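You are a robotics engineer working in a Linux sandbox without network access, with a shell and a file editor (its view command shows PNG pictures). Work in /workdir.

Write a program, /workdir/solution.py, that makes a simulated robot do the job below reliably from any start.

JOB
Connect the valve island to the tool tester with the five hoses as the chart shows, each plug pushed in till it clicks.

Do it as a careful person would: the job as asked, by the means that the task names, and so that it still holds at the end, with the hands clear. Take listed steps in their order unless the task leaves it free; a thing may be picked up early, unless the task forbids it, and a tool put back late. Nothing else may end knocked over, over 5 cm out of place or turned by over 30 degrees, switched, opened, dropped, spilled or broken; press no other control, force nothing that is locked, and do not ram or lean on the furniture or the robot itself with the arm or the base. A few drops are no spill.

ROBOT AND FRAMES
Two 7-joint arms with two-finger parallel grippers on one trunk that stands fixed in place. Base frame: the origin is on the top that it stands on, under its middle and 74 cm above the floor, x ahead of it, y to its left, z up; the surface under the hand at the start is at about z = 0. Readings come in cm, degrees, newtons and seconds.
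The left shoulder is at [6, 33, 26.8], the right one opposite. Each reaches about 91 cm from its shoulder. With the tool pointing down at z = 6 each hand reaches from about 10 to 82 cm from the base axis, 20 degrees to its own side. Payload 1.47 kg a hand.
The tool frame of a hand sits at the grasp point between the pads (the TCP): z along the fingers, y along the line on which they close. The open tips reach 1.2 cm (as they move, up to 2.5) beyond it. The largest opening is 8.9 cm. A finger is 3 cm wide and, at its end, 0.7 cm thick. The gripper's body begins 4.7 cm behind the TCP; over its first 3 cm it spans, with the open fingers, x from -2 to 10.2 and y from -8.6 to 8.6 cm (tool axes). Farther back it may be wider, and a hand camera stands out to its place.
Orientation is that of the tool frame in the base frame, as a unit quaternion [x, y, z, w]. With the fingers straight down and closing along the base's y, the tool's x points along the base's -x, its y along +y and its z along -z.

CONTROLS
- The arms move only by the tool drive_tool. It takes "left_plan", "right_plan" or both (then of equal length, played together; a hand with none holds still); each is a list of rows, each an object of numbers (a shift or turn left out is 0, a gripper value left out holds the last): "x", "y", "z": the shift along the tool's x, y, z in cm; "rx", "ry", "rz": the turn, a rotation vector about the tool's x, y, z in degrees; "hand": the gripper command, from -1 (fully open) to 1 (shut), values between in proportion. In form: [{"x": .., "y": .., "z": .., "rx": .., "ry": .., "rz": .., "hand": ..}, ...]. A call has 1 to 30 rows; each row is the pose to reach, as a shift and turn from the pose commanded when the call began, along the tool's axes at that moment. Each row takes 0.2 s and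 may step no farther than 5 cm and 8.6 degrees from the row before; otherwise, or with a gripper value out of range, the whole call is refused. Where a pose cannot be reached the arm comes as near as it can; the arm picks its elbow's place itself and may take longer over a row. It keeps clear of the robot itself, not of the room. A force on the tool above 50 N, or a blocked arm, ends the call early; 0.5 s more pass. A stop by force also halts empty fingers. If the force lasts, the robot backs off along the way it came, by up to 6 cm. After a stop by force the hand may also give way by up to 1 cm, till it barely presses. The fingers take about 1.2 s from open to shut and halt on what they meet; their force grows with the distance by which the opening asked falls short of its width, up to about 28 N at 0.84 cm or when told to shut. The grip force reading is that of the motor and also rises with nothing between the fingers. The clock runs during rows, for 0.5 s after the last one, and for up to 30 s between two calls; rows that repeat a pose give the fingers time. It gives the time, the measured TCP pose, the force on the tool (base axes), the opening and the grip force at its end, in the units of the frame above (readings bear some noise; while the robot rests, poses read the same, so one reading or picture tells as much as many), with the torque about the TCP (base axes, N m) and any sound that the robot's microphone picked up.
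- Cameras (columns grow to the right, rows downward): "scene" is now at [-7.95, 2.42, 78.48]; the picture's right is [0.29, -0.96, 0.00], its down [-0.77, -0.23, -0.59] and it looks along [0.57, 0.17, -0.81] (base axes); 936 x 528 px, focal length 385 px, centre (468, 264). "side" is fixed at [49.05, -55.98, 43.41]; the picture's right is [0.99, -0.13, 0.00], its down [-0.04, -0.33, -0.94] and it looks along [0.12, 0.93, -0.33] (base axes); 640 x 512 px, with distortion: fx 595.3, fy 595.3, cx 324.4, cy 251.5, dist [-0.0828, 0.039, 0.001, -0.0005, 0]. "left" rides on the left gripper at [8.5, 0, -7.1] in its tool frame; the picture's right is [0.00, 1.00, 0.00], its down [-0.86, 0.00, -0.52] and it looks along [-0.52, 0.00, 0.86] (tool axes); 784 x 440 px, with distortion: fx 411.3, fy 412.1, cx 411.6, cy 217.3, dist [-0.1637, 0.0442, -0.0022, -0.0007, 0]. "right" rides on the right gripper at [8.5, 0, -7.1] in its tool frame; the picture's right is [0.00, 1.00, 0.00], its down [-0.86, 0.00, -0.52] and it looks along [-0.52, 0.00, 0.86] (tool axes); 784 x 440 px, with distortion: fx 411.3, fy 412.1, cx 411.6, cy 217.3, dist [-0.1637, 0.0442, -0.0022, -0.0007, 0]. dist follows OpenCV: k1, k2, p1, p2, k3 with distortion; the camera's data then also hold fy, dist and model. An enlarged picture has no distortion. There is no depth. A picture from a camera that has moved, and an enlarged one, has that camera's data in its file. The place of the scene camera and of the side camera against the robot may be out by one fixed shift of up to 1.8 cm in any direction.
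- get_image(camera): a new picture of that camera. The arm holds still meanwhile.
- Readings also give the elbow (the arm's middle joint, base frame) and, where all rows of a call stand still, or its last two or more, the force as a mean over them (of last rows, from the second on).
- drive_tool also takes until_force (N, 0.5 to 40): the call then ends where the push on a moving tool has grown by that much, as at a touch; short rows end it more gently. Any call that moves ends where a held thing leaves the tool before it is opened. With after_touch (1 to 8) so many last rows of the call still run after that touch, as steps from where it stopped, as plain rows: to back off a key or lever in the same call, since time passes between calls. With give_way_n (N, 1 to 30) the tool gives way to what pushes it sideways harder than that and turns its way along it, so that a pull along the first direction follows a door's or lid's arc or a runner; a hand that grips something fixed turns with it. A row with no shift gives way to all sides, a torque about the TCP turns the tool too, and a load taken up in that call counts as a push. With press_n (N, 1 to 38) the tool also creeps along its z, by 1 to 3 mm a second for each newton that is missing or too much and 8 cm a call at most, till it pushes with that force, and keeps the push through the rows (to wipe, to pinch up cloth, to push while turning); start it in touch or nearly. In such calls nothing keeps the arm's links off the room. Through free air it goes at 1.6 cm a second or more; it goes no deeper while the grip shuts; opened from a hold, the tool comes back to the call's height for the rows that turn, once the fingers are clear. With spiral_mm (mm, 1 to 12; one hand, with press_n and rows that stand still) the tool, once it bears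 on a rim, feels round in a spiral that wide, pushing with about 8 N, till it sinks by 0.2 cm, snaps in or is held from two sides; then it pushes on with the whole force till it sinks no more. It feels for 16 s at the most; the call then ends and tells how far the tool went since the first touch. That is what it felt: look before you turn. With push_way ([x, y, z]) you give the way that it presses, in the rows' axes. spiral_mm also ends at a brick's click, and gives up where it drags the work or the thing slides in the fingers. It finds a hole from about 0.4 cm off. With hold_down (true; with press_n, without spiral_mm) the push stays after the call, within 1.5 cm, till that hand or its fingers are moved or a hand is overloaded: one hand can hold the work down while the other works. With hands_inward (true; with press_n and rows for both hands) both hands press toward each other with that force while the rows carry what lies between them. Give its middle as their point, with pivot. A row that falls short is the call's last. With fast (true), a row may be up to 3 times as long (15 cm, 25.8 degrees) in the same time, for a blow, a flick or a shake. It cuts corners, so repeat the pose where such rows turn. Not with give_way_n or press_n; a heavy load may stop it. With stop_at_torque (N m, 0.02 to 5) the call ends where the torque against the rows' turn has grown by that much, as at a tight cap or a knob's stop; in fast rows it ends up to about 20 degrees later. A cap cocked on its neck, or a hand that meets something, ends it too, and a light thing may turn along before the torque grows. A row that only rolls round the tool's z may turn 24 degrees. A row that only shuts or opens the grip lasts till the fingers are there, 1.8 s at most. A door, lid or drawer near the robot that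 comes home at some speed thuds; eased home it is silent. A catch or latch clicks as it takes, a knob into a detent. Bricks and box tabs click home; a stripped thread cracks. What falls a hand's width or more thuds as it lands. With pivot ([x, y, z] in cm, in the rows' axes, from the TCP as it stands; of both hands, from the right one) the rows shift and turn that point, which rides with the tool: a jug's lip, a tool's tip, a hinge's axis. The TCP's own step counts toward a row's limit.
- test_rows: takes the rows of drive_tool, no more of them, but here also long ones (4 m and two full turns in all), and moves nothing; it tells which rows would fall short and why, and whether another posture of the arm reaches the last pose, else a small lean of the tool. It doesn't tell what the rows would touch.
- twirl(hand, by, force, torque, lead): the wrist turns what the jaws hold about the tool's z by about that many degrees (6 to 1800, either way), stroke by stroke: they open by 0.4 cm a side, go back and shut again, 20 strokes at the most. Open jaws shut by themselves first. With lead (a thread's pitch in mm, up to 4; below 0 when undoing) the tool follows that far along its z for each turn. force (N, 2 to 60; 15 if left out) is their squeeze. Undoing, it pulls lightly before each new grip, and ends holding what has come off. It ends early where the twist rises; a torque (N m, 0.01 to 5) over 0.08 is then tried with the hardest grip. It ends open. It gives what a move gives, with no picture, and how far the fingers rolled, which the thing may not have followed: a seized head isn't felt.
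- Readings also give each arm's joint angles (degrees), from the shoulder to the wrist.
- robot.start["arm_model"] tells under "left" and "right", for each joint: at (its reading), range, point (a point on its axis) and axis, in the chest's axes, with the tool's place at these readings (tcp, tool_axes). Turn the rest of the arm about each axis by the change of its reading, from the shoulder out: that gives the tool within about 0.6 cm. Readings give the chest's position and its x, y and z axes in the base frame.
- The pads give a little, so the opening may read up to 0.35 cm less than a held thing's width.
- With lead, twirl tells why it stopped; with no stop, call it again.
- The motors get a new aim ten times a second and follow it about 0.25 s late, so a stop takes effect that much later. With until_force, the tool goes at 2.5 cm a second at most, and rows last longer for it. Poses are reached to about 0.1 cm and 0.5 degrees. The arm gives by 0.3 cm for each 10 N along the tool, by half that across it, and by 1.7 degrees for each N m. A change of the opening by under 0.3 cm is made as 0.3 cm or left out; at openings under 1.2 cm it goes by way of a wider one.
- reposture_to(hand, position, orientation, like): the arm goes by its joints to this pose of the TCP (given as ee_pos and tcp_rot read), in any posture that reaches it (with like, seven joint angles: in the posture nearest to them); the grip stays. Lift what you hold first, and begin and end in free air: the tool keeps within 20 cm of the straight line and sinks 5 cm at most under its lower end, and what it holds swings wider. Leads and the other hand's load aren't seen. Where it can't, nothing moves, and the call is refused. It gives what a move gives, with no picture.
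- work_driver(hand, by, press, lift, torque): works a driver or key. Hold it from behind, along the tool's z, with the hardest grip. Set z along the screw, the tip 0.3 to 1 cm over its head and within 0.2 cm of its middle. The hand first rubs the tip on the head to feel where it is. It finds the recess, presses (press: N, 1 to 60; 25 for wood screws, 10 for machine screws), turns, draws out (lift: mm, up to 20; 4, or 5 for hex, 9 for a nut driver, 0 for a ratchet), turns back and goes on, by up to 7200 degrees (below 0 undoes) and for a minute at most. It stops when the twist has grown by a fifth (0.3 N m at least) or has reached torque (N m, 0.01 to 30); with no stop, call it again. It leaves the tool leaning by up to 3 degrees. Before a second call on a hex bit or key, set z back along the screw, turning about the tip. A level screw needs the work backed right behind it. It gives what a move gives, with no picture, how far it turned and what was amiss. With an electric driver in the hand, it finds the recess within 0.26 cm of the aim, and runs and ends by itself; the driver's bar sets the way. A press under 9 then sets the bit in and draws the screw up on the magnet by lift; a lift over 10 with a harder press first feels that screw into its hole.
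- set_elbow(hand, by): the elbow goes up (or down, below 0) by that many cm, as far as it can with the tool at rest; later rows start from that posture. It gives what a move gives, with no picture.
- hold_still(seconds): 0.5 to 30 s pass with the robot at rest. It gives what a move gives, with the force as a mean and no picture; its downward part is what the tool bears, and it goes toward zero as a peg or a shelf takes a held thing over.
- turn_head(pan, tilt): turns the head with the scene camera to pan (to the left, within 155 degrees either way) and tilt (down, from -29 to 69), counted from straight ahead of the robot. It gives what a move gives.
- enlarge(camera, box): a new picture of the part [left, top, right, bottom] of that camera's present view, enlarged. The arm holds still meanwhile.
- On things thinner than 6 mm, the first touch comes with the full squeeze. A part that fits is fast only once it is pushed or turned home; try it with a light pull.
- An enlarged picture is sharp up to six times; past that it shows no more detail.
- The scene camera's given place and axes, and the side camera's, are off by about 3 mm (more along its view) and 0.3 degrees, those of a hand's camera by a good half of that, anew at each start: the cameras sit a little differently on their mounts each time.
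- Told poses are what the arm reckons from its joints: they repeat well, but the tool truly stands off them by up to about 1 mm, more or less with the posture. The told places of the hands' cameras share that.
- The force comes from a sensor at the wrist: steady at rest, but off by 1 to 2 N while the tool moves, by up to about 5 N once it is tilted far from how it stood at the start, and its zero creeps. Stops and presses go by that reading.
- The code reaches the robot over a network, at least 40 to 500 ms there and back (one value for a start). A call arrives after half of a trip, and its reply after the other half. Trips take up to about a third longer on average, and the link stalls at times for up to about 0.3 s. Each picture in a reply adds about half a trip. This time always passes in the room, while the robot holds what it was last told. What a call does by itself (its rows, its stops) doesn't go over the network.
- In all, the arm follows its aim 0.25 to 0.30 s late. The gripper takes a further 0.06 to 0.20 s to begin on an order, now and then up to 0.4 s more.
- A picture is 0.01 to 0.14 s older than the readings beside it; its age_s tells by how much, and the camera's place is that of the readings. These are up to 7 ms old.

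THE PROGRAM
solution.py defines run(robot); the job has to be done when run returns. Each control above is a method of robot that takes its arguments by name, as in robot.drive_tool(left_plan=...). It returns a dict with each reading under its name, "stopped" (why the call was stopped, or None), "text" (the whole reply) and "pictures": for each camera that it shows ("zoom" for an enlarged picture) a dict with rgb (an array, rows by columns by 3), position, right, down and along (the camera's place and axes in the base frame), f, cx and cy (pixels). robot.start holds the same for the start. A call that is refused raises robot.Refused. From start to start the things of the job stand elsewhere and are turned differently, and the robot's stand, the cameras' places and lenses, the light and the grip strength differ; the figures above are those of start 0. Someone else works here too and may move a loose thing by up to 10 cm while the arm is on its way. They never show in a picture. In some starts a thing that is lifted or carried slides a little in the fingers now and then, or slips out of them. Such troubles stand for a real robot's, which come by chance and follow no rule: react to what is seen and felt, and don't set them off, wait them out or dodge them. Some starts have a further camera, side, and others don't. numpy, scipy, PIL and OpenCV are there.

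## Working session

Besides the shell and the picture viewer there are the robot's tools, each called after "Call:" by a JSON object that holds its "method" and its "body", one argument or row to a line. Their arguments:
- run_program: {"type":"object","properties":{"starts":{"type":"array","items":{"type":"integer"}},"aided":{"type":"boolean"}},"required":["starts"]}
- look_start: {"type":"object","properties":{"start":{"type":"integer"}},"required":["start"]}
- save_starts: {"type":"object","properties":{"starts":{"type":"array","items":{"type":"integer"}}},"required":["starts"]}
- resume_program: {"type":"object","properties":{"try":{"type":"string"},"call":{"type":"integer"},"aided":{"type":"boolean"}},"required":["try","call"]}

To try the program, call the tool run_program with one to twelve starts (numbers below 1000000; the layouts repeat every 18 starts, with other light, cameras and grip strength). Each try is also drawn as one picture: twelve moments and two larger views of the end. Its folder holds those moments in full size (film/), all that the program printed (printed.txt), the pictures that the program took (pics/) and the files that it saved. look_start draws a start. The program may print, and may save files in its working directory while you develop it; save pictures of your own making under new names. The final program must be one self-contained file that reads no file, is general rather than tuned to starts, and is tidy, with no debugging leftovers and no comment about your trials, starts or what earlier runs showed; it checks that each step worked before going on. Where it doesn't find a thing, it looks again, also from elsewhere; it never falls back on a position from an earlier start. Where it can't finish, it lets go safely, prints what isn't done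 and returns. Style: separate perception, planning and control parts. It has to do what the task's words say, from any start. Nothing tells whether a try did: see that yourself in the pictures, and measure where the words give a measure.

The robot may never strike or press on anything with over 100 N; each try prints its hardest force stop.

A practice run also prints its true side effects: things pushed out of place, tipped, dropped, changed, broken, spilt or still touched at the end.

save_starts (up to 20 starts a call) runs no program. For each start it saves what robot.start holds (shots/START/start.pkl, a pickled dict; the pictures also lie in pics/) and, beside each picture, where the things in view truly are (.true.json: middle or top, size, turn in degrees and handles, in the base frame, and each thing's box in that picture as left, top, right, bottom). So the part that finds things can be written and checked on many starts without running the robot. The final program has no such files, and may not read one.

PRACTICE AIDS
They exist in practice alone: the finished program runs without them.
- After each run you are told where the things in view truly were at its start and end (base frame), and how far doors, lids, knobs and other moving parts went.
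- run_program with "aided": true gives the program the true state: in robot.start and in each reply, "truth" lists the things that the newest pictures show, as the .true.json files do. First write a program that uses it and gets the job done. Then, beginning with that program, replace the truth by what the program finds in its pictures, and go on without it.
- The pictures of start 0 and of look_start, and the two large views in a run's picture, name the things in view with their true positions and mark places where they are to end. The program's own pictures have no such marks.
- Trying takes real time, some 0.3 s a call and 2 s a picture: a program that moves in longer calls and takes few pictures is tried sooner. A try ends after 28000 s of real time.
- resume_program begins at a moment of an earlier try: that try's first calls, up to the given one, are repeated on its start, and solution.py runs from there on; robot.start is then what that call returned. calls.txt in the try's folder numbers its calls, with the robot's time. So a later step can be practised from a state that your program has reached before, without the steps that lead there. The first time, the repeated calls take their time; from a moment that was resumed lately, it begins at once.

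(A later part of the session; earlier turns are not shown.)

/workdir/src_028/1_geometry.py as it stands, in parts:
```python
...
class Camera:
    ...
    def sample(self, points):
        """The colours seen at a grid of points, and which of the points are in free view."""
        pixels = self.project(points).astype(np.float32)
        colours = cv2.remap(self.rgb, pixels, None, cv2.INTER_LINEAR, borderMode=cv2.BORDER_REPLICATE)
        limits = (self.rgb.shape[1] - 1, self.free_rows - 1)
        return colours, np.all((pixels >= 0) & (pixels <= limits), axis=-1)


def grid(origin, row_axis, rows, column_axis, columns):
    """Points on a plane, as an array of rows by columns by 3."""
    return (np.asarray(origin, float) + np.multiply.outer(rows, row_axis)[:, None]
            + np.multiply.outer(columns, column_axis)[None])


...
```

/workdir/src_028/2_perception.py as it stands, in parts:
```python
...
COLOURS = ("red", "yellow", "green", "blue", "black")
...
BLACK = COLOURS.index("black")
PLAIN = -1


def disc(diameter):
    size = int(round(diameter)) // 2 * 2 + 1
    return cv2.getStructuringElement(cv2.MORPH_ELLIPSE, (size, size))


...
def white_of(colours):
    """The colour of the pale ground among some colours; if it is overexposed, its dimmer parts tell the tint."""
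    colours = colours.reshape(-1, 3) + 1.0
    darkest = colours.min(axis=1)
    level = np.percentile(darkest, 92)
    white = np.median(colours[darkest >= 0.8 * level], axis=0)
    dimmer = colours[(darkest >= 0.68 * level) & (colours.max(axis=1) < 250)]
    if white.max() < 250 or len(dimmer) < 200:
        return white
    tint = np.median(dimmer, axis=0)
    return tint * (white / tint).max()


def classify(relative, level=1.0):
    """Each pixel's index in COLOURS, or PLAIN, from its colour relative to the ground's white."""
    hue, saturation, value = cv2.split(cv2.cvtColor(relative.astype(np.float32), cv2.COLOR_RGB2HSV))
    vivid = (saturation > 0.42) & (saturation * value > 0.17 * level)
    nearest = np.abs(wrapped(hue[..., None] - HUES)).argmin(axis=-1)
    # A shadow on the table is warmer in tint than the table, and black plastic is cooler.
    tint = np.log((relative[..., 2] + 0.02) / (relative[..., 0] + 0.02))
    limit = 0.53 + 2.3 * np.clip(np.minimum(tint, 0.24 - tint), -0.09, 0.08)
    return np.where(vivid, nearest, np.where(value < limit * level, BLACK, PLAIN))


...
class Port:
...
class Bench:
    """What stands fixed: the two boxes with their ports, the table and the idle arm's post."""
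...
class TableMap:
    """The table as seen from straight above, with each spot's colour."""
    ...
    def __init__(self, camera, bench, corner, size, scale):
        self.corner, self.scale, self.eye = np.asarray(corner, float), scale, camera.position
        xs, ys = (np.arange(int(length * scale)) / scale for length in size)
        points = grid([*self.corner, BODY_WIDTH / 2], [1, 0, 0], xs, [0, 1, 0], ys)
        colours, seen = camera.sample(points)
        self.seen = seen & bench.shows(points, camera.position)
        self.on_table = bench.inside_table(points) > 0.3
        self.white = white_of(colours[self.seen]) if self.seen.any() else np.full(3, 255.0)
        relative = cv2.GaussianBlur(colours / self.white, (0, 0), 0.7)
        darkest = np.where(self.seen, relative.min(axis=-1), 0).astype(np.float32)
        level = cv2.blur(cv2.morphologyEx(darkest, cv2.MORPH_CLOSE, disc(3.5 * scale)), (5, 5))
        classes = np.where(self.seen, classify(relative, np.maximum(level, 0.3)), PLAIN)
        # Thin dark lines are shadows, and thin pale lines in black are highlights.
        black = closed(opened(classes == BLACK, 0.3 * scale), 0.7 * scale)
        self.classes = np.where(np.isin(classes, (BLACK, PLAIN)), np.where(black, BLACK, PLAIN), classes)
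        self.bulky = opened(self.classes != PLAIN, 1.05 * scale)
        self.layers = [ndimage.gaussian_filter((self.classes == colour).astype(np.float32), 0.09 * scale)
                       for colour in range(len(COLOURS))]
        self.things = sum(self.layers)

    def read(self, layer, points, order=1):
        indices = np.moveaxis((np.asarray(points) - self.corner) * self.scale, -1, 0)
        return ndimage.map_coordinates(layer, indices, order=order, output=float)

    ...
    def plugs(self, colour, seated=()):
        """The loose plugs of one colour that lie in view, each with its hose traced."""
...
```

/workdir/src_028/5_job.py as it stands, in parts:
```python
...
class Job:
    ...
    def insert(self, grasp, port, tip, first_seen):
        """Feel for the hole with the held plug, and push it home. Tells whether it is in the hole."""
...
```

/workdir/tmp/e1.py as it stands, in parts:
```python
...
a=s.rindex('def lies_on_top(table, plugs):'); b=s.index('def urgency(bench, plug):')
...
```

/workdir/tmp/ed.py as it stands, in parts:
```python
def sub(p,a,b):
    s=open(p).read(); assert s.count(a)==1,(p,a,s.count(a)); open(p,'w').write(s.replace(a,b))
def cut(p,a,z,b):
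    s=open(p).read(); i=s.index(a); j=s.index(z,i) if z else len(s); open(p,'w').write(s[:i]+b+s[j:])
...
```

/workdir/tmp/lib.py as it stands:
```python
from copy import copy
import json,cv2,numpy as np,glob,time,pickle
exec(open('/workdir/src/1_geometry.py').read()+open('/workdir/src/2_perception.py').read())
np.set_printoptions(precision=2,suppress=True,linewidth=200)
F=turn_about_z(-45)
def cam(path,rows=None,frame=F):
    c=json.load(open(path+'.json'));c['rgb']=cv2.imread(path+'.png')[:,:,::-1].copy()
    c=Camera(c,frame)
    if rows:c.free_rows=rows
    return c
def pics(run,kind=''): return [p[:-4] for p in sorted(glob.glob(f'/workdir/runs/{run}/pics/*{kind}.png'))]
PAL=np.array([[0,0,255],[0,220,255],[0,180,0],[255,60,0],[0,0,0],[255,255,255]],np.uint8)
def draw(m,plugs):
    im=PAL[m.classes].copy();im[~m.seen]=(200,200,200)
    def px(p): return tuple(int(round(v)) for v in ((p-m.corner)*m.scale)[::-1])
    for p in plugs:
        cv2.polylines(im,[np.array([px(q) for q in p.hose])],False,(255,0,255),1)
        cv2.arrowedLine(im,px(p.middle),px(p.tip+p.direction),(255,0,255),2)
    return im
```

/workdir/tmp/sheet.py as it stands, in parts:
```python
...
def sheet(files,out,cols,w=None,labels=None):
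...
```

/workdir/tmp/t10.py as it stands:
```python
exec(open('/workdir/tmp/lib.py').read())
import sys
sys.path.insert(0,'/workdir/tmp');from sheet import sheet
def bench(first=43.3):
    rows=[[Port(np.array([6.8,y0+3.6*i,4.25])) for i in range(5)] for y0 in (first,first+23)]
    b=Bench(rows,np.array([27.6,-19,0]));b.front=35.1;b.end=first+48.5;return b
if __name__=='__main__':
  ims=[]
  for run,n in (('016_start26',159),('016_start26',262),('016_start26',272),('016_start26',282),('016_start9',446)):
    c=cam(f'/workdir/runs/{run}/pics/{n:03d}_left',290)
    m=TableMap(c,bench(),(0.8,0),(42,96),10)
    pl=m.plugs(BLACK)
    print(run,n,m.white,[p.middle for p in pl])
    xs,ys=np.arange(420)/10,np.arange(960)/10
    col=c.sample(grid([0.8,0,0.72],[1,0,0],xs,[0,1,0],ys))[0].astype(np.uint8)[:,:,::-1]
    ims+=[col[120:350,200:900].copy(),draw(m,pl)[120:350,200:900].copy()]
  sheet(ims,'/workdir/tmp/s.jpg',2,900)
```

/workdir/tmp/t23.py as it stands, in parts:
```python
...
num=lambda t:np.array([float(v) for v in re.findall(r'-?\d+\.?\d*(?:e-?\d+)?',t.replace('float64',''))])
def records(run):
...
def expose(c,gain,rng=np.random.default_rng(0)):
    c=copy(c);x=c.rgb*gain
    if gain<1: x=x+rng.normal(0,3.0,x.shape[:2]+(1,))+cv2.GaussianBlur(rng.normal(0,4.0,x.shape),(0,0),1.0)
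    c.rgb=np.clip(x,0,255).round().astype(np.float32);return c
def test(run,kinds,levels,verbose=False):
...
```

```bash
cd /workdir && cat tmp/t23.py tmp/x23.sh; echo ------; cat tmp/t21.py; echo -----; cat tmp/ed.py; cat tmp/h.sh; ls runs | tail -30; du -sh runs
```

```text
# re-exposure test: t23.py kinds levels runs...
exec(open('/workdir/tmp/t10.py').read().split("if __name__")[0])
import re
WIR=dict(blue=[6,0],green=[5,1],red=[8,2],yellow=[9,3],black=[7,4]);COL={p:COLOURS.index(c) for c,v in WIR.items() for p in v}
num=lambda t:np.array([float(v) for v in re.findall(r'-?\d+\.?\d*(?:e-?\d+)?',t.replace('float64',''))])
def records(run):
    L=open(f'/workdir/runs/{run}/log.txt').read().split('\n');out=[]
    P=sorted([p for p in pics(run) if '/000_' not in p],key=lambda p:int(p.split('/')[-1].split('_')[0]));take=last=None
    for i,l in enumerate(L):
        if l.startswith('## take'): take=l
        m=re.match(r'\d+ [\d.]+ \S+ p \[(.*?)\] h(-?\d+)',l)
        if m: last=(num(m[1]),float(m[2]))
        if re.match(r'\d+ (enlarge|get_image)',l): out.append((l.split()[2],P[len(out)],take,last))
    assert len(out)==len(P)
    return out,'\n'.join(L)
def expose(c,gain,rng=np.random.default_rng(0)):
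    c=copy(c);x=c.rgb*gain
    if gain<1: x=x+rng.normal(0,3.0,x.shape[:2]+(1,))+cv2.GaussianBlur(rng.normal(0,4.0,x.shape),(0,0),1.0)
    c.rgb=np.clip(x,0,255).round().astype(np.float32);return c
def test(run,kinds,levels,verbose=False):
    R,s=records(run)
    fine=sorted([num(x) for x in re.findall(r'   fine \[(.*)\]',s)],key=lambda r:r[1])
    rows=[[Port(p) for p in np.linspace(r[:3],r[3:],5)] for r in fine];b=Bench(rows,None);b.front,b.end=num(re.search(r'   edges (.*)',s)[1])
    of=lambda k:[r for r in R if k in r[0]]
    base=np.median(cv2.imread(of('survey')[0][1]+'.png')[60:200,200:600].reshape(-1,3),axis=0).mean()
    res={}
    for level in [base]+levels:
        g=level/base;E=lambda r,rows=None:expose(cam(r[1],rows),g);o={}
        if 's' in kinds:
            o['survey']=[]
            for r in of('survey')[::2]:
                m=TableMap(E(r,290),b,(0.8,0),(42,96),10);o['survey'].append([p for k in range(5) for p in m.plugs(k) if p.middle[0]>9.5 or abs(p.direction[1])>.5])
            o['edges']=table_edges(E(of('survey')[0],290),b)
        if 'c' in kinds:
            o['close']=[]
            for r in of('look_again'):
                k=COLOURS.index(r[2].split()[2]);v=num(r[2]);m=TableMap(E(r,290),b,v[:2]-9,(18,18),22)
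                if v[2]<5: p=min(m.plugs(k),key=lambda p:np.linalg.norm(p.middle-v[:2]),default=None);o['close'].append(p and (p.middle,p.direction))
                else: o['close'].append(m.hose_at(k,v[:2]))
        if 't' in kinds:
            o['tip']=[]
            for r in of('see_tip<connect'):
                c=E(r);ax=tool_axes(r[3][1],8);o['tip'].append(held_tip(c,Pose(c.position-ax@CAMERA_PLACE,ax),2.6))
            o['gap']=[]
            for row in rows:
                r=[r for r in of('inspect') if abs(cam(r[1]).position[1]-row[2].place[1])<1][-1];c=E(r)
                o['gap']+=[plug_gap(c,p,COL[b.ports.index(p)],white_of(c.rgb)) for p in row]
        if 'p' in kinds:
            S=[E(r) for r in of('search_ports')];found=[]
            for c1,c2 in zip(S[::2],S[1::2]):
                x,y=c2.position[:2].round();row=find_port_row([c1,c2],np.arange(x-30,x-15,0.4),np.arange(y-20,y+20,0.12),np.arange(0.5,9,0.12),found)
                if row is not None: found.append(row)
            M=[E(r) for r in of('measure_ports')][-4:];pl=[];ports=[]
            for row,cs in zip(sorted(found,key=lambda r:-r[0,1]),(M[:2],M[2:])):
                q=refine_port_row(cs,row);pl.append(q)
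                if q is not None: ports=[Port(p,port_label(cs[1],p,q[1,1]-q[0,1])) for p in q]+ports
            w=None
            if len(ports)==10:
                lines=read_chart(E(of('read_wiring')[0]),np.array([b.face-20,(b.first+b.last)/2-3,18]));lines={k:v for k,v in lines.items() if is_legible(v,ports)}
                w=match_chart(lines,ports) if len(lines)==5 else len(lines)
                if isinstance(w,dict): w={COLOURS[c]:[ports.index(p) for p in v] for c,v in w.items()}==WIR
            o['ports']=(len(found),len(ports) and np.abs(np.array([p.place for p in ports])-[p.place for p in b.ports][-len(ports):]).max().round(2),w)
        if level==base: ref=o;t=f'{run[9:]}({base:.0f})'
        t+=f' |{level:.0f}:' if level!=base else ''
        if 's' in kinds:
            miss=[COLOURS[p.colour][:3] for A,B in zip(ref['survey'],o['survey']) for p in A if not any(q.colour==p.colour and np.linalg.norm(q.middle-p.middle)<.6 and q.direction@p.direction>.9 and len(q.hose)>.6*len(p.hose) for q in B)]
            extra=sum(not any(q.colour==p.colour and np.linalg.norm(q.middle-p.middle)<.6 for q in A) for A,B in zip(ref['survey'],o['survey']) for p in B)
            t+=f" S{sum(map(len,ref['survey']))}" if level==base else f" S-{''.join(f'{v}{k}' for k,v in Counter(miss).items())}+{extra}"+(' EDGE' if np.abs(np.subtract(o['edges'],ref['edges'])).max()>1 else '')
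        if 'c' in kinds:
            bad=sum(a is not None and (c is None or np.linalg.norm(a[0]-c[0])>.3 or abs(a[1]@c[1])<.995) for a,c in zip(ref['close'],o['close']))
            t+=f" C{sum(a is not None for a in ref['close'])}/{len(ref['close'])}" if level==base else f' C-{bad}'
        if 't' in kinds:
            for k in ('tip','gap'):
                t+=f" {k[0].upper()}{sum(a is not None for a in ref[k])}" if level==base else f' {k[0].upper()}-{sum(a is not None and (c is None or abs(a-c)>.16) for a,c in zip(ref[k],o[k]))}'
        if 'p' in kinds: t+=' P%s,%s,%s'%o['ports']
    print(t,flush=True)
if __name__=='__main__':
    for run in sys.argv[3:]: test(run,sys.argv[1],[float(v) for v in sys.argv[2].split(',')])
(python3 tmp/t23.py $1 $2 028_start57 028_start48 028_start50 > tmp/o1.txt 2>&1 &  python3 tmp/t23.py $1 $2 028_start52 028_start55 028_start47 > tmp/o2.txt 2>&1; wait); cat tmp/o1.txt tmp/o2.txt | tail -20
------
exec(open('/workdir/tmp/t10.py').read().split("if __name__")[0])
def view(run,n,box=(20,330,150,800),first=43.3):
    c=cam(f'/workdir/runs/{run}/pics/{n:03d}_left',290)
    m=TableMap(c,bench(first),(0.8,0),(42,96),10)
    pl=[p for k in range(5) for p in m.plugs(k)]
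    print(run,n,m.white,[(COLOURS[p.colour][:3],p.middle.round().tolist(),round(p.covered,1)) for p in pl])
    xs,ys=np.arange(420)/10,np.arange(960)/10
    col=c.sample(grid([0.8,0,0.72],[1,0,0],xs,[0,1,0],ys))[0].astype(np.uint8)[:,:,::-1]
    a,b,d,e=box
    return m,col,[col[a:b,d:e].copy(),draw(m,pl)[a:b,d:e].copy()]
if __name__=='__main__':
    ims=[]
    print([p[-8:-5] for p in pics('028_start47','left') if json.load(open(p+'.json'))['position'][2]>47])
    for run,n in (('028_start47',438),('028_start47',554),('028_start57',32)):
        m,col,i=view(run,n);ims+=i
        if n==438:
            print(col[290,440:480:4,::-1].tolist());print(col[280:304:2,460,::-1].tolist())
    sheet(ims,'/workdir/tmp/s.jpg',2,900)
-----
def sub(p,a,b):
    s=open(p).read(); assert s.count(a)==1,(p,a,s.count(a)); open(p,'w').write(s.replace(a,b))
def cut(p,a,z,b):
    s=open(p).read(); i=s.index(a); j=s.index(z,i) if z else len(s); open(p,'w').write(s[:i]+b+s[j:])
G,P,L,C,J,D=['/workdir/src/'+n for n in ('1_geometry.py','2_perception.py','3_planning.py','4_control.py','5_job.py','9_dev.py')]
#!/bin/bash
# brief: everything but the plain connects
for r in "$@"; do tmp/g.sh $r | grep -v "^port.* pu True [0-9.]* \[[^]]*\] *$\|mount\|edges\|gaps\|lanes\|^ *$" | sed -E 's/ ht [-0-9.None]+//g; s/ ag \[[^]]*\] dh [-0-9.]+//; s/([0-9]\.[0-9])[0-9]/\1/g; s/^ *## //; s/REFUSED.*/REF/; s/^ *[0-9]+ REF/REF/; s/ +$//' | awk '/^shift/{s=$0;next}{print $0 (s?" "s:""); s=""}' | cut -c1-130 | uniq -c | sed -E 's/^ +1 //; s/^ +//' | tr '\n' ';' | sed 's/take //g; s/SETBACK/!!/g; s/  */ /g'; echo; done
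020_start15
020_start17
020_start2
021_start15
022_start15
023_start10
023_start15
023_start17
023_start2
023_start7
023_start8
024_start17
025_start17
026_start36
026_start37
026_start39
026_start40
026_start41
026_start42
026_start44
026_start45
027_start39
028_start47
028_start48
028_start49
028_start50
028_start52
028_start55
028_start56
028_start57
2.5G	runs
```

```bash
cd /workdir && cat tmp/t10.py | head -40; cat > tmp/t24.py <<'EOF'
exec(open('/workdir/tmp/t23.py').read().split("def test(")[0])
def setup(run):
    R,s=records(run)
    fine=sorted([num(x) for x in re.findall(r'   fine \[(.*)\]',s)],key=lambda r:r[1])
    rows=[[Port(p) for p in np.linspace(r[:3],r[3:],5)] for r in fine];b=Bench(rows,None);b.front,b.end=num(re.search(r'   edges (.*)',s)[1])
    of=lambda k:[r for r in R if k in r[0]]
    base=np.median(cv2.imread(of('survey')[0][1]+'.png')[60:200,200:600].reshape(-1,3),axis=0).mean()
    return b,of,base
if __name__=='__main__':
    ims=[]
    for run,n,level in [a.split(':') for a in sys.argv[1:]]:
        b,of,base=setup(run);c=expose(cam(of('survey')[int(n)][1],290),float(level)/base if float(level) else 1)
        m=TableMap(c,b,(0.8,0),(42,96),10);pl=[p for k in range(5) for p in m.plugs(k)]
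        xs,ys=np.arange(420)/10,np.arange(960)/10
        col=c.sample(grid([0.8,0,0.72],[1,0,0],xs,[0,1,0],ys))[0].astype(np.uint8)[:,:,::-1]
        print(run,n,level,m.white,[(COLOURS[p.colour][:3],p.middle.round().tolist(),len(p.hose)) for p in pl])
        ims+=[col[20:350,50:900].copy(),draw(m,pl)[20:350,50:900].copy()]
    sheet(ims,'/workdir/tmp/s.jpg',2,850)
EOF
python3 tmp/t24.py 028_start47:0:0 028_start47:0:335 028_start50:0:335 028_start55:0:105
```

```text
exec(open('/workdir/tmp/lib.py').read())
import sys
sys.path.insert(0,'/workdir/tmp');from sheet import sheet
def bench(first=43.3):
    rows=[[Port(np.array([6.8,y0+3.6*i,4.25])) for i in range(5)] for y0 in (first,first+23)]
    b=Bench(rows,np.array([27.6,-19,0]));b.front=35.1;b.end=first+48.5;return b
if __name__=='__main__':
  ims=[]
  for run,n in (('016_start26',159),('016_start26',262),('016_start26',272),('016_start26',282),('016_start9',446)):
    c=cam(f'/workdir/runs/{run}/pics/{n:03d}_left',290)
    m=TableMap(c,bench(),(0.8,0),(42,96),10)
    pl=m.plugs(BLACK)
    print(run,n,m.white,[p.middle for p in pl])
    xs,ys=np.arange(420)/10,np.arange(960)/10
    col=c.sample(grid([0.8,0,0.72],[1,0,0],xs,[0,1,0],ys))[0].astype(np.uint8)[:,:,::-1]
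    ims+=[col[120:350,200:900].copy(),draw(m,pl)[120:350,200:900].copy()]
  sheet(ims,'/workdir/tmp/s.jpg',2,900)
028_start47 0 0 [300.25 274.4  241.75] [('red', [31.0, 30.0], 105), ('red', [29.0, 76.0], 105), ('yel', [15.0, 41.0], 104), ('yel', [17.0, 87.0], 105), ('gre', [11.0, 37.0], 104), ('gre', [7.0, 83.0], 104), ('blu', [20.0, 33.0], 105), ('blu', [20.0, 79.0], 105)]
028_start47 0 335 [312.93 284.07 256.  ] [('red', [31.0, 30.0], 14), ('gre', [11.0, 37.0], 104), ('gre', [7.0, 83.0], 104), ('blu', [20.0, 33.0], 105), ('blu', [20.0, 79.0], 105)]
028_start50 0 335 [313.94 290.96 256.  ] [('red', [30.0, 83.0], 103), ('red', [32.0, 38.0], 104), ('yel', [9.0, 76.0], 102), ('yel', [11.0, 31.0], 5), ('gre', [14.0, 77.0], 97), ('blu', [21.0, 82.0], 103), ('blu', [21.0, 36.0], 104)]
028_start55 0 105 [116.83 109.1   95.16] [('red', [32.0, 42.0], 39), ('red', [30.0, 87.0], 41), ('yel', [11.0, 87.0], 103), ('yel', [9.0, 42.0], 103), ('gre', [8.0, 73.0], 102), ('gre', [13.0, 28.0], 102), ('blu', [20.0, 33.0], 103), ('bla', [29.0, 42.0], 103), ('bla', [23.0, 87.0], 103)]
```

View /workdir/tmp/s.jpg

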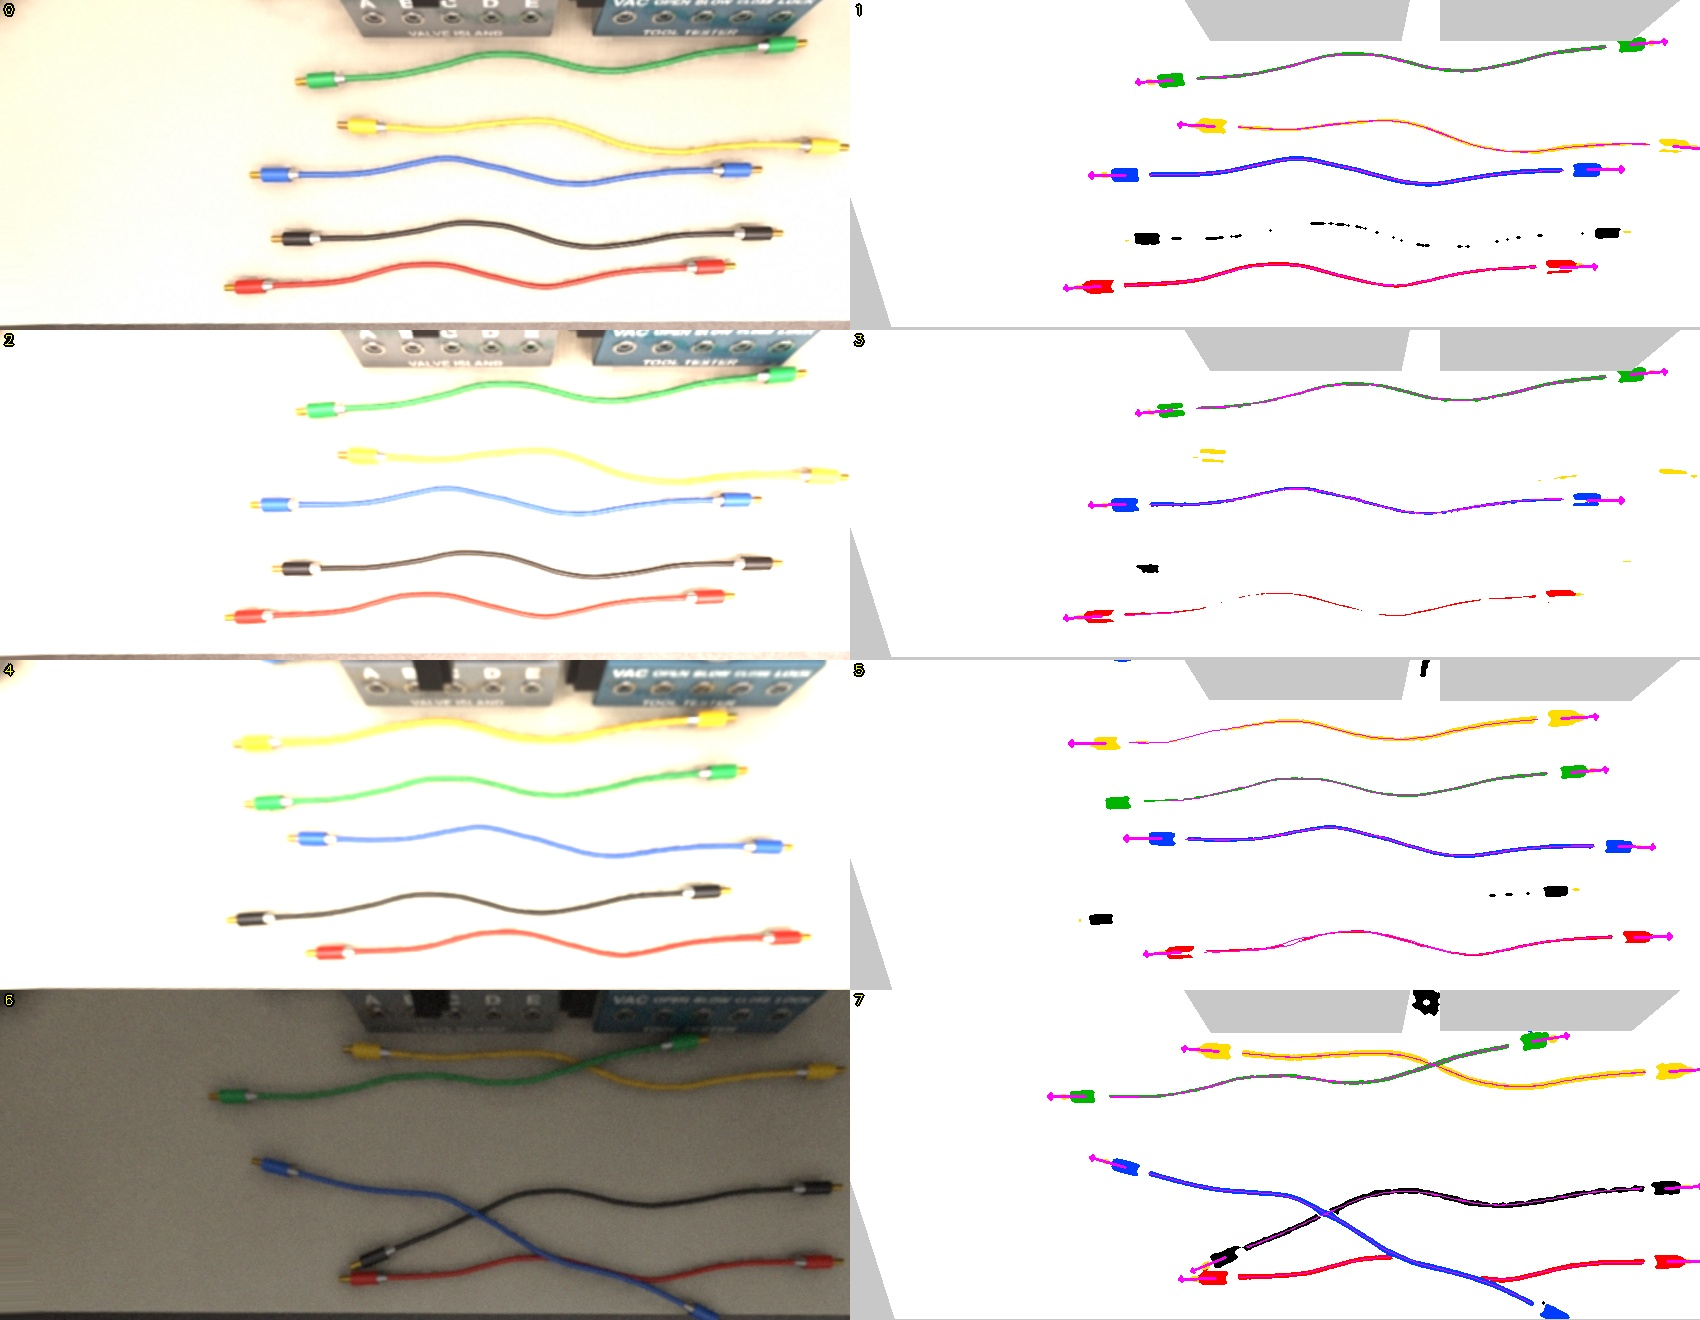

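```bash
cd /workdir && ls shots | tr '\n' ' '; ls shots/1 shots/1/pics 2>/dev/null; cat tmp/lib.py | head -40
```

```text
0 1 10 11 12 13 14 15 16 17 2 3 4 5 6 7 8 9 shots/1:
pics
start.pkl

shots/1/pics:
000_left.json
000_left.png
000_left.true.json
000_right.json
000_right.png
000_right.true.json
000_scene.json
000_scene.png
000_scene.true.json
000_side.json
000_side.png
000_side.true.json
from copy import copy
import json,cv2,numpy as np,glob,time,pickle
exec(open('/workdir/src/1_geometry.py').read()+open('/workdir/src/2_perception.py').read())
np.set_printoptions(precision=2,suppress=True,linewidth=200)
F=turn_about_z(-45)
def cam(path,rows=None,frame=F):
    c=json.load(open(path+'.json'));c['rgb']=cv2.imread(path+'.png')[:,:,::-1].copy()
    c=Camera(c,frame)
    if rows:c.free_rows=rows
    return c
def pics(run,kind=''): return [p[:-4] for p in sorted(glob.glob(f'/workdir/runs/{run}/pics/*{kind}.png'))]
PAL=np.array([[0,0,255],[0,220,255],[0,180,0],[255,60,0],[0,0,0],[255,255,255]],np.uint8)
def draw(m,plugs):
    im=PAL[m.classes].copy();im[~m.seen]=(200,200,200)
    def px(p): return tuple(int(round(v)) for v in ((p-m.corner)*m.scale)[::-1])
    for p in plugs:
        cv2.polylines(im,[np.array([px(q) for q in p.hose])],False,(255,0,255),1)
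        cv2.arrowedLine(im,px(p.middle),px(p.tip+p.direction),(255,0,255),2)
    return im
```

Call:
{"method": "save_starts", "body": {
  "starts": [100,101,102,103,104,105,106,107,108,109,110,111,112,113,114,115,116,117,118,119]
}}

```text
shots/100: start.pkl, pics/000_scene.true.json, pics/000_right.true.json, pics/000_left.true.json, pics/000_side.true.json
shots/101: start.pkl, pics/000_scene.true.json, pics/000_right.true.json, pics/000_left.true.json, pics/000_side.true.json
shots/102: start.pkl, pics/000_scene.true.json, pics/000_right.true.json, pics/000_left.true.json, pics/000_side.true.json
shots/103: start.pkl, pics/000_scene.true.json, pics/000_right.true.json, pics/000_left.true.json, pics/000_side.true.json
shots/104: start.pkl, pics/000_scene.true.json, pics/000_right.true.json, pics/000_left.true.json, pics/000_side.true.json
shots/105: start.pkl, pics/000_scene.true.json, pics/000_right.true.json, pics/000_left.true.json, pics/000_side.true.json
shots/106: start.pkl, pics/000_scene.true.json, pics/000_right.true.json, pics/000_left.true.json, pics/000_side.true.json
shots/107: start.pkl, pics/000_scene.true.json, pics/000_right.true.json, pics/000_left.true.json, pics/000_side.true.json
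shots/108: start.pkl, pics/000_scene.true.json, pics/000_right.true.json, pics/000_left.true.json, pics/000_side.true.json
shots/109: start.pkl, pics/000_scene.true.json, pics/000_right.true.json, pics/000_left.true.json, pics/000_side.true.json
shots/110: start.pkl, pics/000_scene.true.json, pics/000_right.true.json, pics/000_left.true.json, pics/000_side.true.json
shots/111: start.pkl, pics/000_scene.true.json, pics/000_right.true.json, pics/000_left.true.json, pics/000_side.true.json
shots/112: start.pkl, pics/000_scene.true.json, pics/000_right.true.json, pics/000_left.true.json, pics/000_side.true.json
shots/113: start.pkl, pics/000_scene.true.json, pics/000_right.true.json, pics/000_left.true.json, pics/000_side.true.json
shots/114: start.pkl, pics/000_scene.true.json, pics/000_right.true.json, pics/000_left.true.json, pics/000_side.true.json
shots/115: start.pkl, pics/000_scene.true.json, pics/000_right.true.json, pics/000_left.true.json, pics/000_side.true.json
shots/116: start.pkl, pics/000_scene.true.json, pics/000_right.true.json, pics/000_left.true.json, pics/000_side.true.json
shots/117: start.pkl, pics/000_scene.true.json, pics/000_right.true.json, pics/000_left.true.json, pics/000_side.true.json
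shots/118: start.pkl, pics/000_scene.true.json, pics/000_right.true.json, pics/000_left.true.json, pics/000_side.true.json
shots/119: start.pkl, pics/000_scene.true.json, pics/000_right.true.json, pics/000_left.true.json, pics/000_side.true.json
```

Call:
{"method": "save_starts", "body": {
  "starts": [120,121,122,123,124,125,126,127,128,129,130,131,132,133,134,135,136,137,138,139]
}}

```text
shots/120: start.pkl, pics/000_scene.true.json, pics/000_right.true.json, pics/000_left.true.json, pics/000_side.true.json
shots/121: start.pkl, pics/000_scene.true.json, pics/000_right.true.json, pics/000_left.true.json, pics/000_side.true.json
shots/122: start.pkl, pics/000_scene.true.json, pics/000_right.true.json, pics/000_left.true.json, pics/000_side.true.json
shots/123: start.pkl, pics/000_scene.true.json, pics/000_right.true.json, pics/000_left.true.json, pics/000_side.true.json
shots/124: start.pkl, pics/000_scene.true.json, pics/000_right.true.json, pics/000_left.true.json, pics/000_side.true.json
shots/125: start.pkl, pics/000_scene.true.json, pics/000_right.true.json, pics/000_left.true.json, pics/000_side.true.json
shots/126: start.pkl, pics/000_scene.true.json, pics/000_right.true.json, pics/000_left.true.json, pics/000_side.true.json
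shots/127: start.pkl, pics/000_scene.true.json, pics/000_right.true.json, pics/000_left.true.json, pics/000_side.true.json
shots/128: start.pkl, pics/000_scene.true.json, pics/000_right.true.json, pics/000_left.true.json, pics/000_side.true.json
shots/129: start.pkl, pics/000_scene.true.json, pics/000_right.true.json, pics/000_left.true.json, pics/000_side.true.json
shots/130: start.pkl, pics/000_scene.true.json, pics/000_right.true.json, pics/000_left.true.json, pics/000_side.true.json
shots/131: start.pkl, pics/000_scene.true.json, pics/000_right.true.json, pics/000_left.true.json, pics/000_side.true.json
shots/132: start.pkl, pics/000_scene.true.json, pics/000_right.true.json, pics/000_left.true.json, pics/000_side.true.json
shots/133: start.pkl, pics/000_scene.true.json, pics/000_right.true.json, pics/000_left.true.json, pics/000_side.true.json
shots/134: start.pkl, pics/000_scene.true.json, pics/000_right.true.json, pics/000_left.true.json, pics/000_side.true.json
shots/135: start.pkl, pics/000_scene.true.json, pics/000_right.true.json, pics/000_left.true.json, pics/000_side.true.json
shots/136: start.pkl, pics/000_scene.true.json, pics/000_right.true.json, pics/000_left.true.json, pics/000_side.true.json
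shots/137: start.pkl, pics/000_scene.true.json, pics/000_right.true.json, pics/000_left.true.json, pics/000_side.true.json
shots/138: start.pkl, pics/000_scene.true.json, pics/000_right.true.json, pics/000_left.true.json, pics/000_side.true.json
shots/139: start.pkl, pics/000_scene.true.json, pics/000_right.true.json, pics/000_left.true.json, pics/000_side.true.json
```

Call:
{"method": "save_starts", "body": {
  "starts": [140,141,142,143,144,145,146,147,148,149,150,151,152,153,154,155,156,157,158,159]
}}

```text
shots/140: start.pkl, pics/000_scene.true.json, pics/000_right.true.json, pics/000_left.true.json, pics/000_side.true.json
shots/141: start.pkl, pics/000_scene.true.json, pics/000_right.true.json, pics/000_left.true.json, pics/000_side.true.json
shots/142: start.pkl, pics/000_scene.true.json, pics/000_right.true.json, pics/000_left.true.json, pics/000_side.true.json
shots/143: start.pkl, pics/000_scene.true.json, pics/000_right.true.json, pics/000_left.true.json, pics/000_side.true.json
shots/144: start.pkl, pics/000_scene.true.json, pics/000_right.true.json, pics/000_left.true.json, pics/000_side.true.json
shots/145: start.pkl, pics/000_scene.true.json, pics/000_right.true.json, pics/000_left.true.json, pics/000_side.true.json
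shots/146: start.pkl, pics/000_scene.true.json, pics/000_right.true.json, pics/000_left.true.json, pics/000_side.true.json
shots/147: start.pkl, pics/000_scene.true.json, pics/000_right.true.json, pics/000_left.true.json, pics/000_side.true.json
shots/148: start.pkl, pics/000_scene.true.json, pics/000_right.true.json, pics/000_left.true.json, pics/000_side.true.json
shots/149: start.pkl, pics/000_scene.true.json, pics/000_right.true.json, pics/000_left.true.json, pics/000_side.true.json
shots/150: start.pkl, pics/000_scene.true.json, pics/000_right.true.json, pics/000_left.true.json, pics/000_side.true.json
shots/151: start.pkl, pics/000_scene.true.json, pics/000_right.true.json, pics/000_left.true.json, pics/000_side.true.json
shots/152: start.pkl, pics/000_scene.true.json, pics/000_right.true.json, pics/000_left.true.json, pics/000_side.true.json
shots/153: start.pkl, pics/000_scene.true.json, pics/000_right.true.json, pics/000_left.true.json, pics/000_side.true.json
shots/154: start.pkl, pics/000_scene.true.json, pics/000_right.true.json, pics/000_left.true.json, pics/000_side.true.json
shots/155: start.pkl, pics/000_scene.true.json, pics/000_right.true.json, pics/000_left.true.json, pics/000_side.true.json
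shots/156: start.pkl, pics/000_scene.true.json, pics/000_right.true.json, pics/000_left.true.json, pics/000_side.true.json
shots/157: start.pkl, pics/000_scene.true.json, pics/000_right.true.json, pics/000_left.true.json, pics/000_side.true.json
shots/158: start.pkl, pics/000_scene.true.json, pics/000_right.true.json, pics/000_left.true.json, pics/000_side.true.json
shots/159: start.pkl, pics/000_scene.true.json, pics/000_right.true.json, pics/000_left.true.json, pics/000_side.true.json
```

```bash
cd /workdir && cat > tmp/t25.py <<'EOF'
import glob,cv2,numpy as np,sys
sys.path.insert(0,'/workdir/tmp');from sheet import sheet
R=[]
for p in glob.glob('shots/*/pics/000_left.png')+glob.glob('runs/028*/pics/000_left.png'):
    im=cv2.imread(p)[:,:,::-1];n=p.split('/')[1][-3:].lstrip('t')
    x=im[20:280,150:650].reshape(-1,3).astype(float);d=x.min(1);w=np.median(x[d>=np.percentile(d,60)],0)
    g=im[20:280,150:650].astype(np.float32);noise=np.median(np.abs(g-cv2.GaussianBlur(g,(0,0),2)))
    R.append((w.mean(),n,w,noise,p))
R.sort(key=lambda r:r[0])
print(' '.join(f'{r[1]}:{r[0]:.0f}' for r in R))
for r in R[:5]+R[-8:]: print(r[1],r[2],round(float(r[3]),1))
C=sorted(R,key=lambda r:r[2][2]/r[2][0]);print([(r[1],round(r[2][2]/r[2][0],2)) for r in C[:4]+C[-4:]])
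C=sorted(R,key=lambda r:r[3]/r[0]);print([(r[1],round(r[3]/r[0]*100,2)) for r in C[:3]+C[-6:]])
sheet([cv2.imread(r[4]) for r in R[:3]+R[-6:]],'/workdir/tmp/s.jpg',3,560)
EOF
python3 tmp/t25.py
```

```text
122:113 108:138 48:138 13:138 150:139 14:152 138:153 115:157 151:161 146:161 5:162 157:162 154:163 55:167 103:169 116:171 57:171 143:171 125:173 156:174 50:174 126:175 145:176 124:176 101:177 152:177 119:178 130:179 52:179 106:182 141:182 135:183 144:184 6:184 109:185 131:186 113:188 132:188 121:190 110:190 15:191 129:191 3:193 159:194 149:194 136:194 105:195 49:196 120:198 111:199 107:199 12:200 128:200 147:200 137:200 114:201 133:202 11:204 139:206 4:206 134:207 118:207 1:207 158:208 16:208 100:208 0:208 155:208 140:209 153:210 7:211 142:212 2:212 56:219 148:220 17:222 10:223 102:223 117:225 8:227 127:227 123:229 9:240 104:243 47:243 112:252
122 [118. 113. 107.] 1.1
108 [152. 139. 123.] 2.1
48 [158. 138. 118.] 1.3
13 [149. 142. 124.] 1.8
150 [148. 143. 127.] 1.5
117 [243. 222. 210.] 1.2
8 [236. 226. 219.] 3.4
127 [240. 230. 211.] 2.2
123 [238. 229. 219.] 1.5
9 [253. 244. 223.] 1.6
104 [255. 246. 227.] 1.4
47 [255. 249. 224.] 1.1
112 [255. 254. 246.] 2.3
[('156', np.float64(0.69)), ('48', np.float64(0.75)), ('132', np.float64(0.75)), ('144', np.float64(0.76)), ('2', np.float64(0.96)), ('112', np.float64(0.96)), ('138', np.float64(0.97)), ('129', np.float64(0.99))]
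[('47', np.float64(0.45)), ('55', np.float64(0.54)), ('117', np.float64(0.54)), ('3', np.float64(1.41)), ('100', np.float64(1.42)), ('8', np.float64(1.49)), ('108', np.float64(1.53)), ('121', np.float64(1.59)), ('154', np.float64(1.65))]
```

View /workdir/tmp/s.jpg

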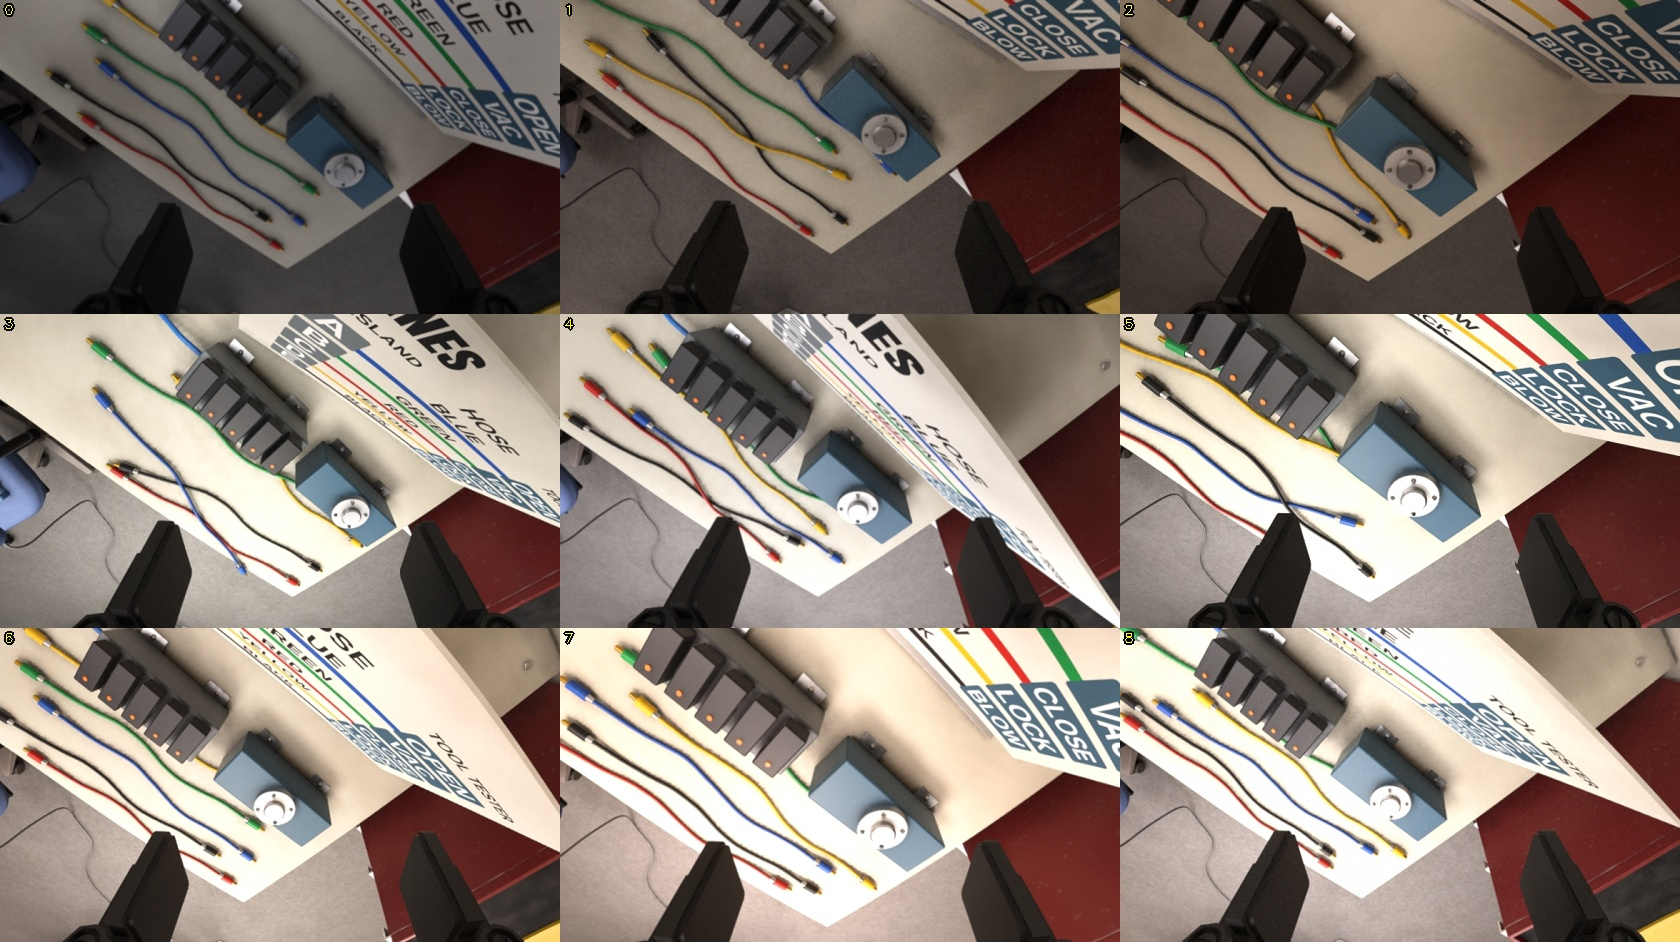

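```bash
cd /workdir && cat > tmp/e1.py <<'EOF'
exec(open('tmp/ed.py').read())
sub(P,'''def classify(relative, level=1.0):''','''def balanced(colours, white, seen, reach):
    """Colours relative to the ground's white, and how bright the ground is within reach of each pixel.

    An overexposed channel doesn't tell how bright the ground is; it is taken to be as bright as the ground.
    """
    clipped, relative = colours > OVEREXPOSED, colours / white
    glare = GLARE * relative.max(axis=-1, keepdims=True)
    darkest = cv2.GaussianBlur(np.where(clipped, glare, relative), (0, 0), 0.7).min(axis=-1) * seen
    level = cv2.blur(cv2.morphologyEx(darkest.astype(np.float32), cv2.MORPH_CLOSE, disc(reach)), (5, 5))
    relative = np.where(clipped, np.maximum(relative, level[..., None]), relative)
    return cv2.GaussianBlur(relative, (0, 0), 0.7), np.maximum(level, 0.3)


def classify(relative, level=1.0):''')
sub(P,'PLAIN = -1\n','PLAIN = -1\nOVEREXPOSED = 250\nGLARE = 1.15                # how much brighter than it shows a wholly overexposed ground is taken to be\n')
sub(P,'''(colours.max(axis=1) < 250)]
    if white.max() < 250 or''','''(colours.max(axis=1) < OVEREXPOSED)]
    if white.max() < OVEREXPOSED or''')
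cut(P,'        relative = cv2.GaussianBlur(colours / self.white','        # Thin dark lines','''        classes = np.where(self.seen, classify(*balanced(colours, self.white, self.seen, 3.5 * scale)), PLAIN)
''')
EOF
python3 tmp/e1.py && python3 tmp/t24.py 028_start47:0:0 028_start47:0:300 028_start50:0:335 028_start57:0:300
```

```text
028_start47 0 0 [300.25 274.4  241.75] [('red', [31.0, 30.0], 105), ('red', [29.0, 76.0], 105), ('yel', [15.0, 41.0], 105), ('yel', [17.0, 87.0], 105), ('gre', [11.0, 37.0], 104), ('gre', [7.0, 83.0], 104), ('blu', [20.0, 33.0], 105), ('blu', [20.0, 79.0], 105), ('bla', [26.0, 81.0], 105), ('bla', [27.0, 35.0], 105)]
028_start47 0 300 [309.01 282.13 256.  ] [('red', [31.0, 30.0], 105), ('red', [29.0, 76.0], 105), ('yel', [15.0, 41.0], 105), ('yel', [17.0, 87.0], 105), ('gre', [11.0, 37.0], 104), ('gre', [7.0, 83.0], 104), ('blu', [20.0, 33.0], 105), ('blu', [20.0, 79.0], 105), ('bla', [27.0, 35.0], 105)]
028_start50 0 335 [313.94 290.96 256.  ] [('red', [32.0, 38.0], 104), ('red', [30.0, 84.0], 104), ('yel', [9.0, 76.0], 103), ('yel', [11.0, 31.0], 103), ('gre', [14.0, 77.0], 103), ('gre', [17.0, 32.0], 103), ('blu', [21.0, 82.0], 103), ('blu', [21.0, 36.0], 104), ('bla', [26.0, 75.0], 104), ('bla', [29.0, 30.0], 103)]
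028_start57 0 300 [301.03 288.5  256.  ] [('red', [30.0, 31.0], 104), ('red', [30.0, 76.0], 104), ('yel', [8.0, 27.0], 104), ('yel', [8.0, 73.0], 104), ('gre', [12.0, 42.0], 102), ('gre', [11.0, 87.0], 103), ('blu', [21.0, 40.0], 103), ('blu', [21.0, 85.0], 103), ('bla', [29.0, 38.0], 105), ('bla', [26.0, 83.0], 105)]
```

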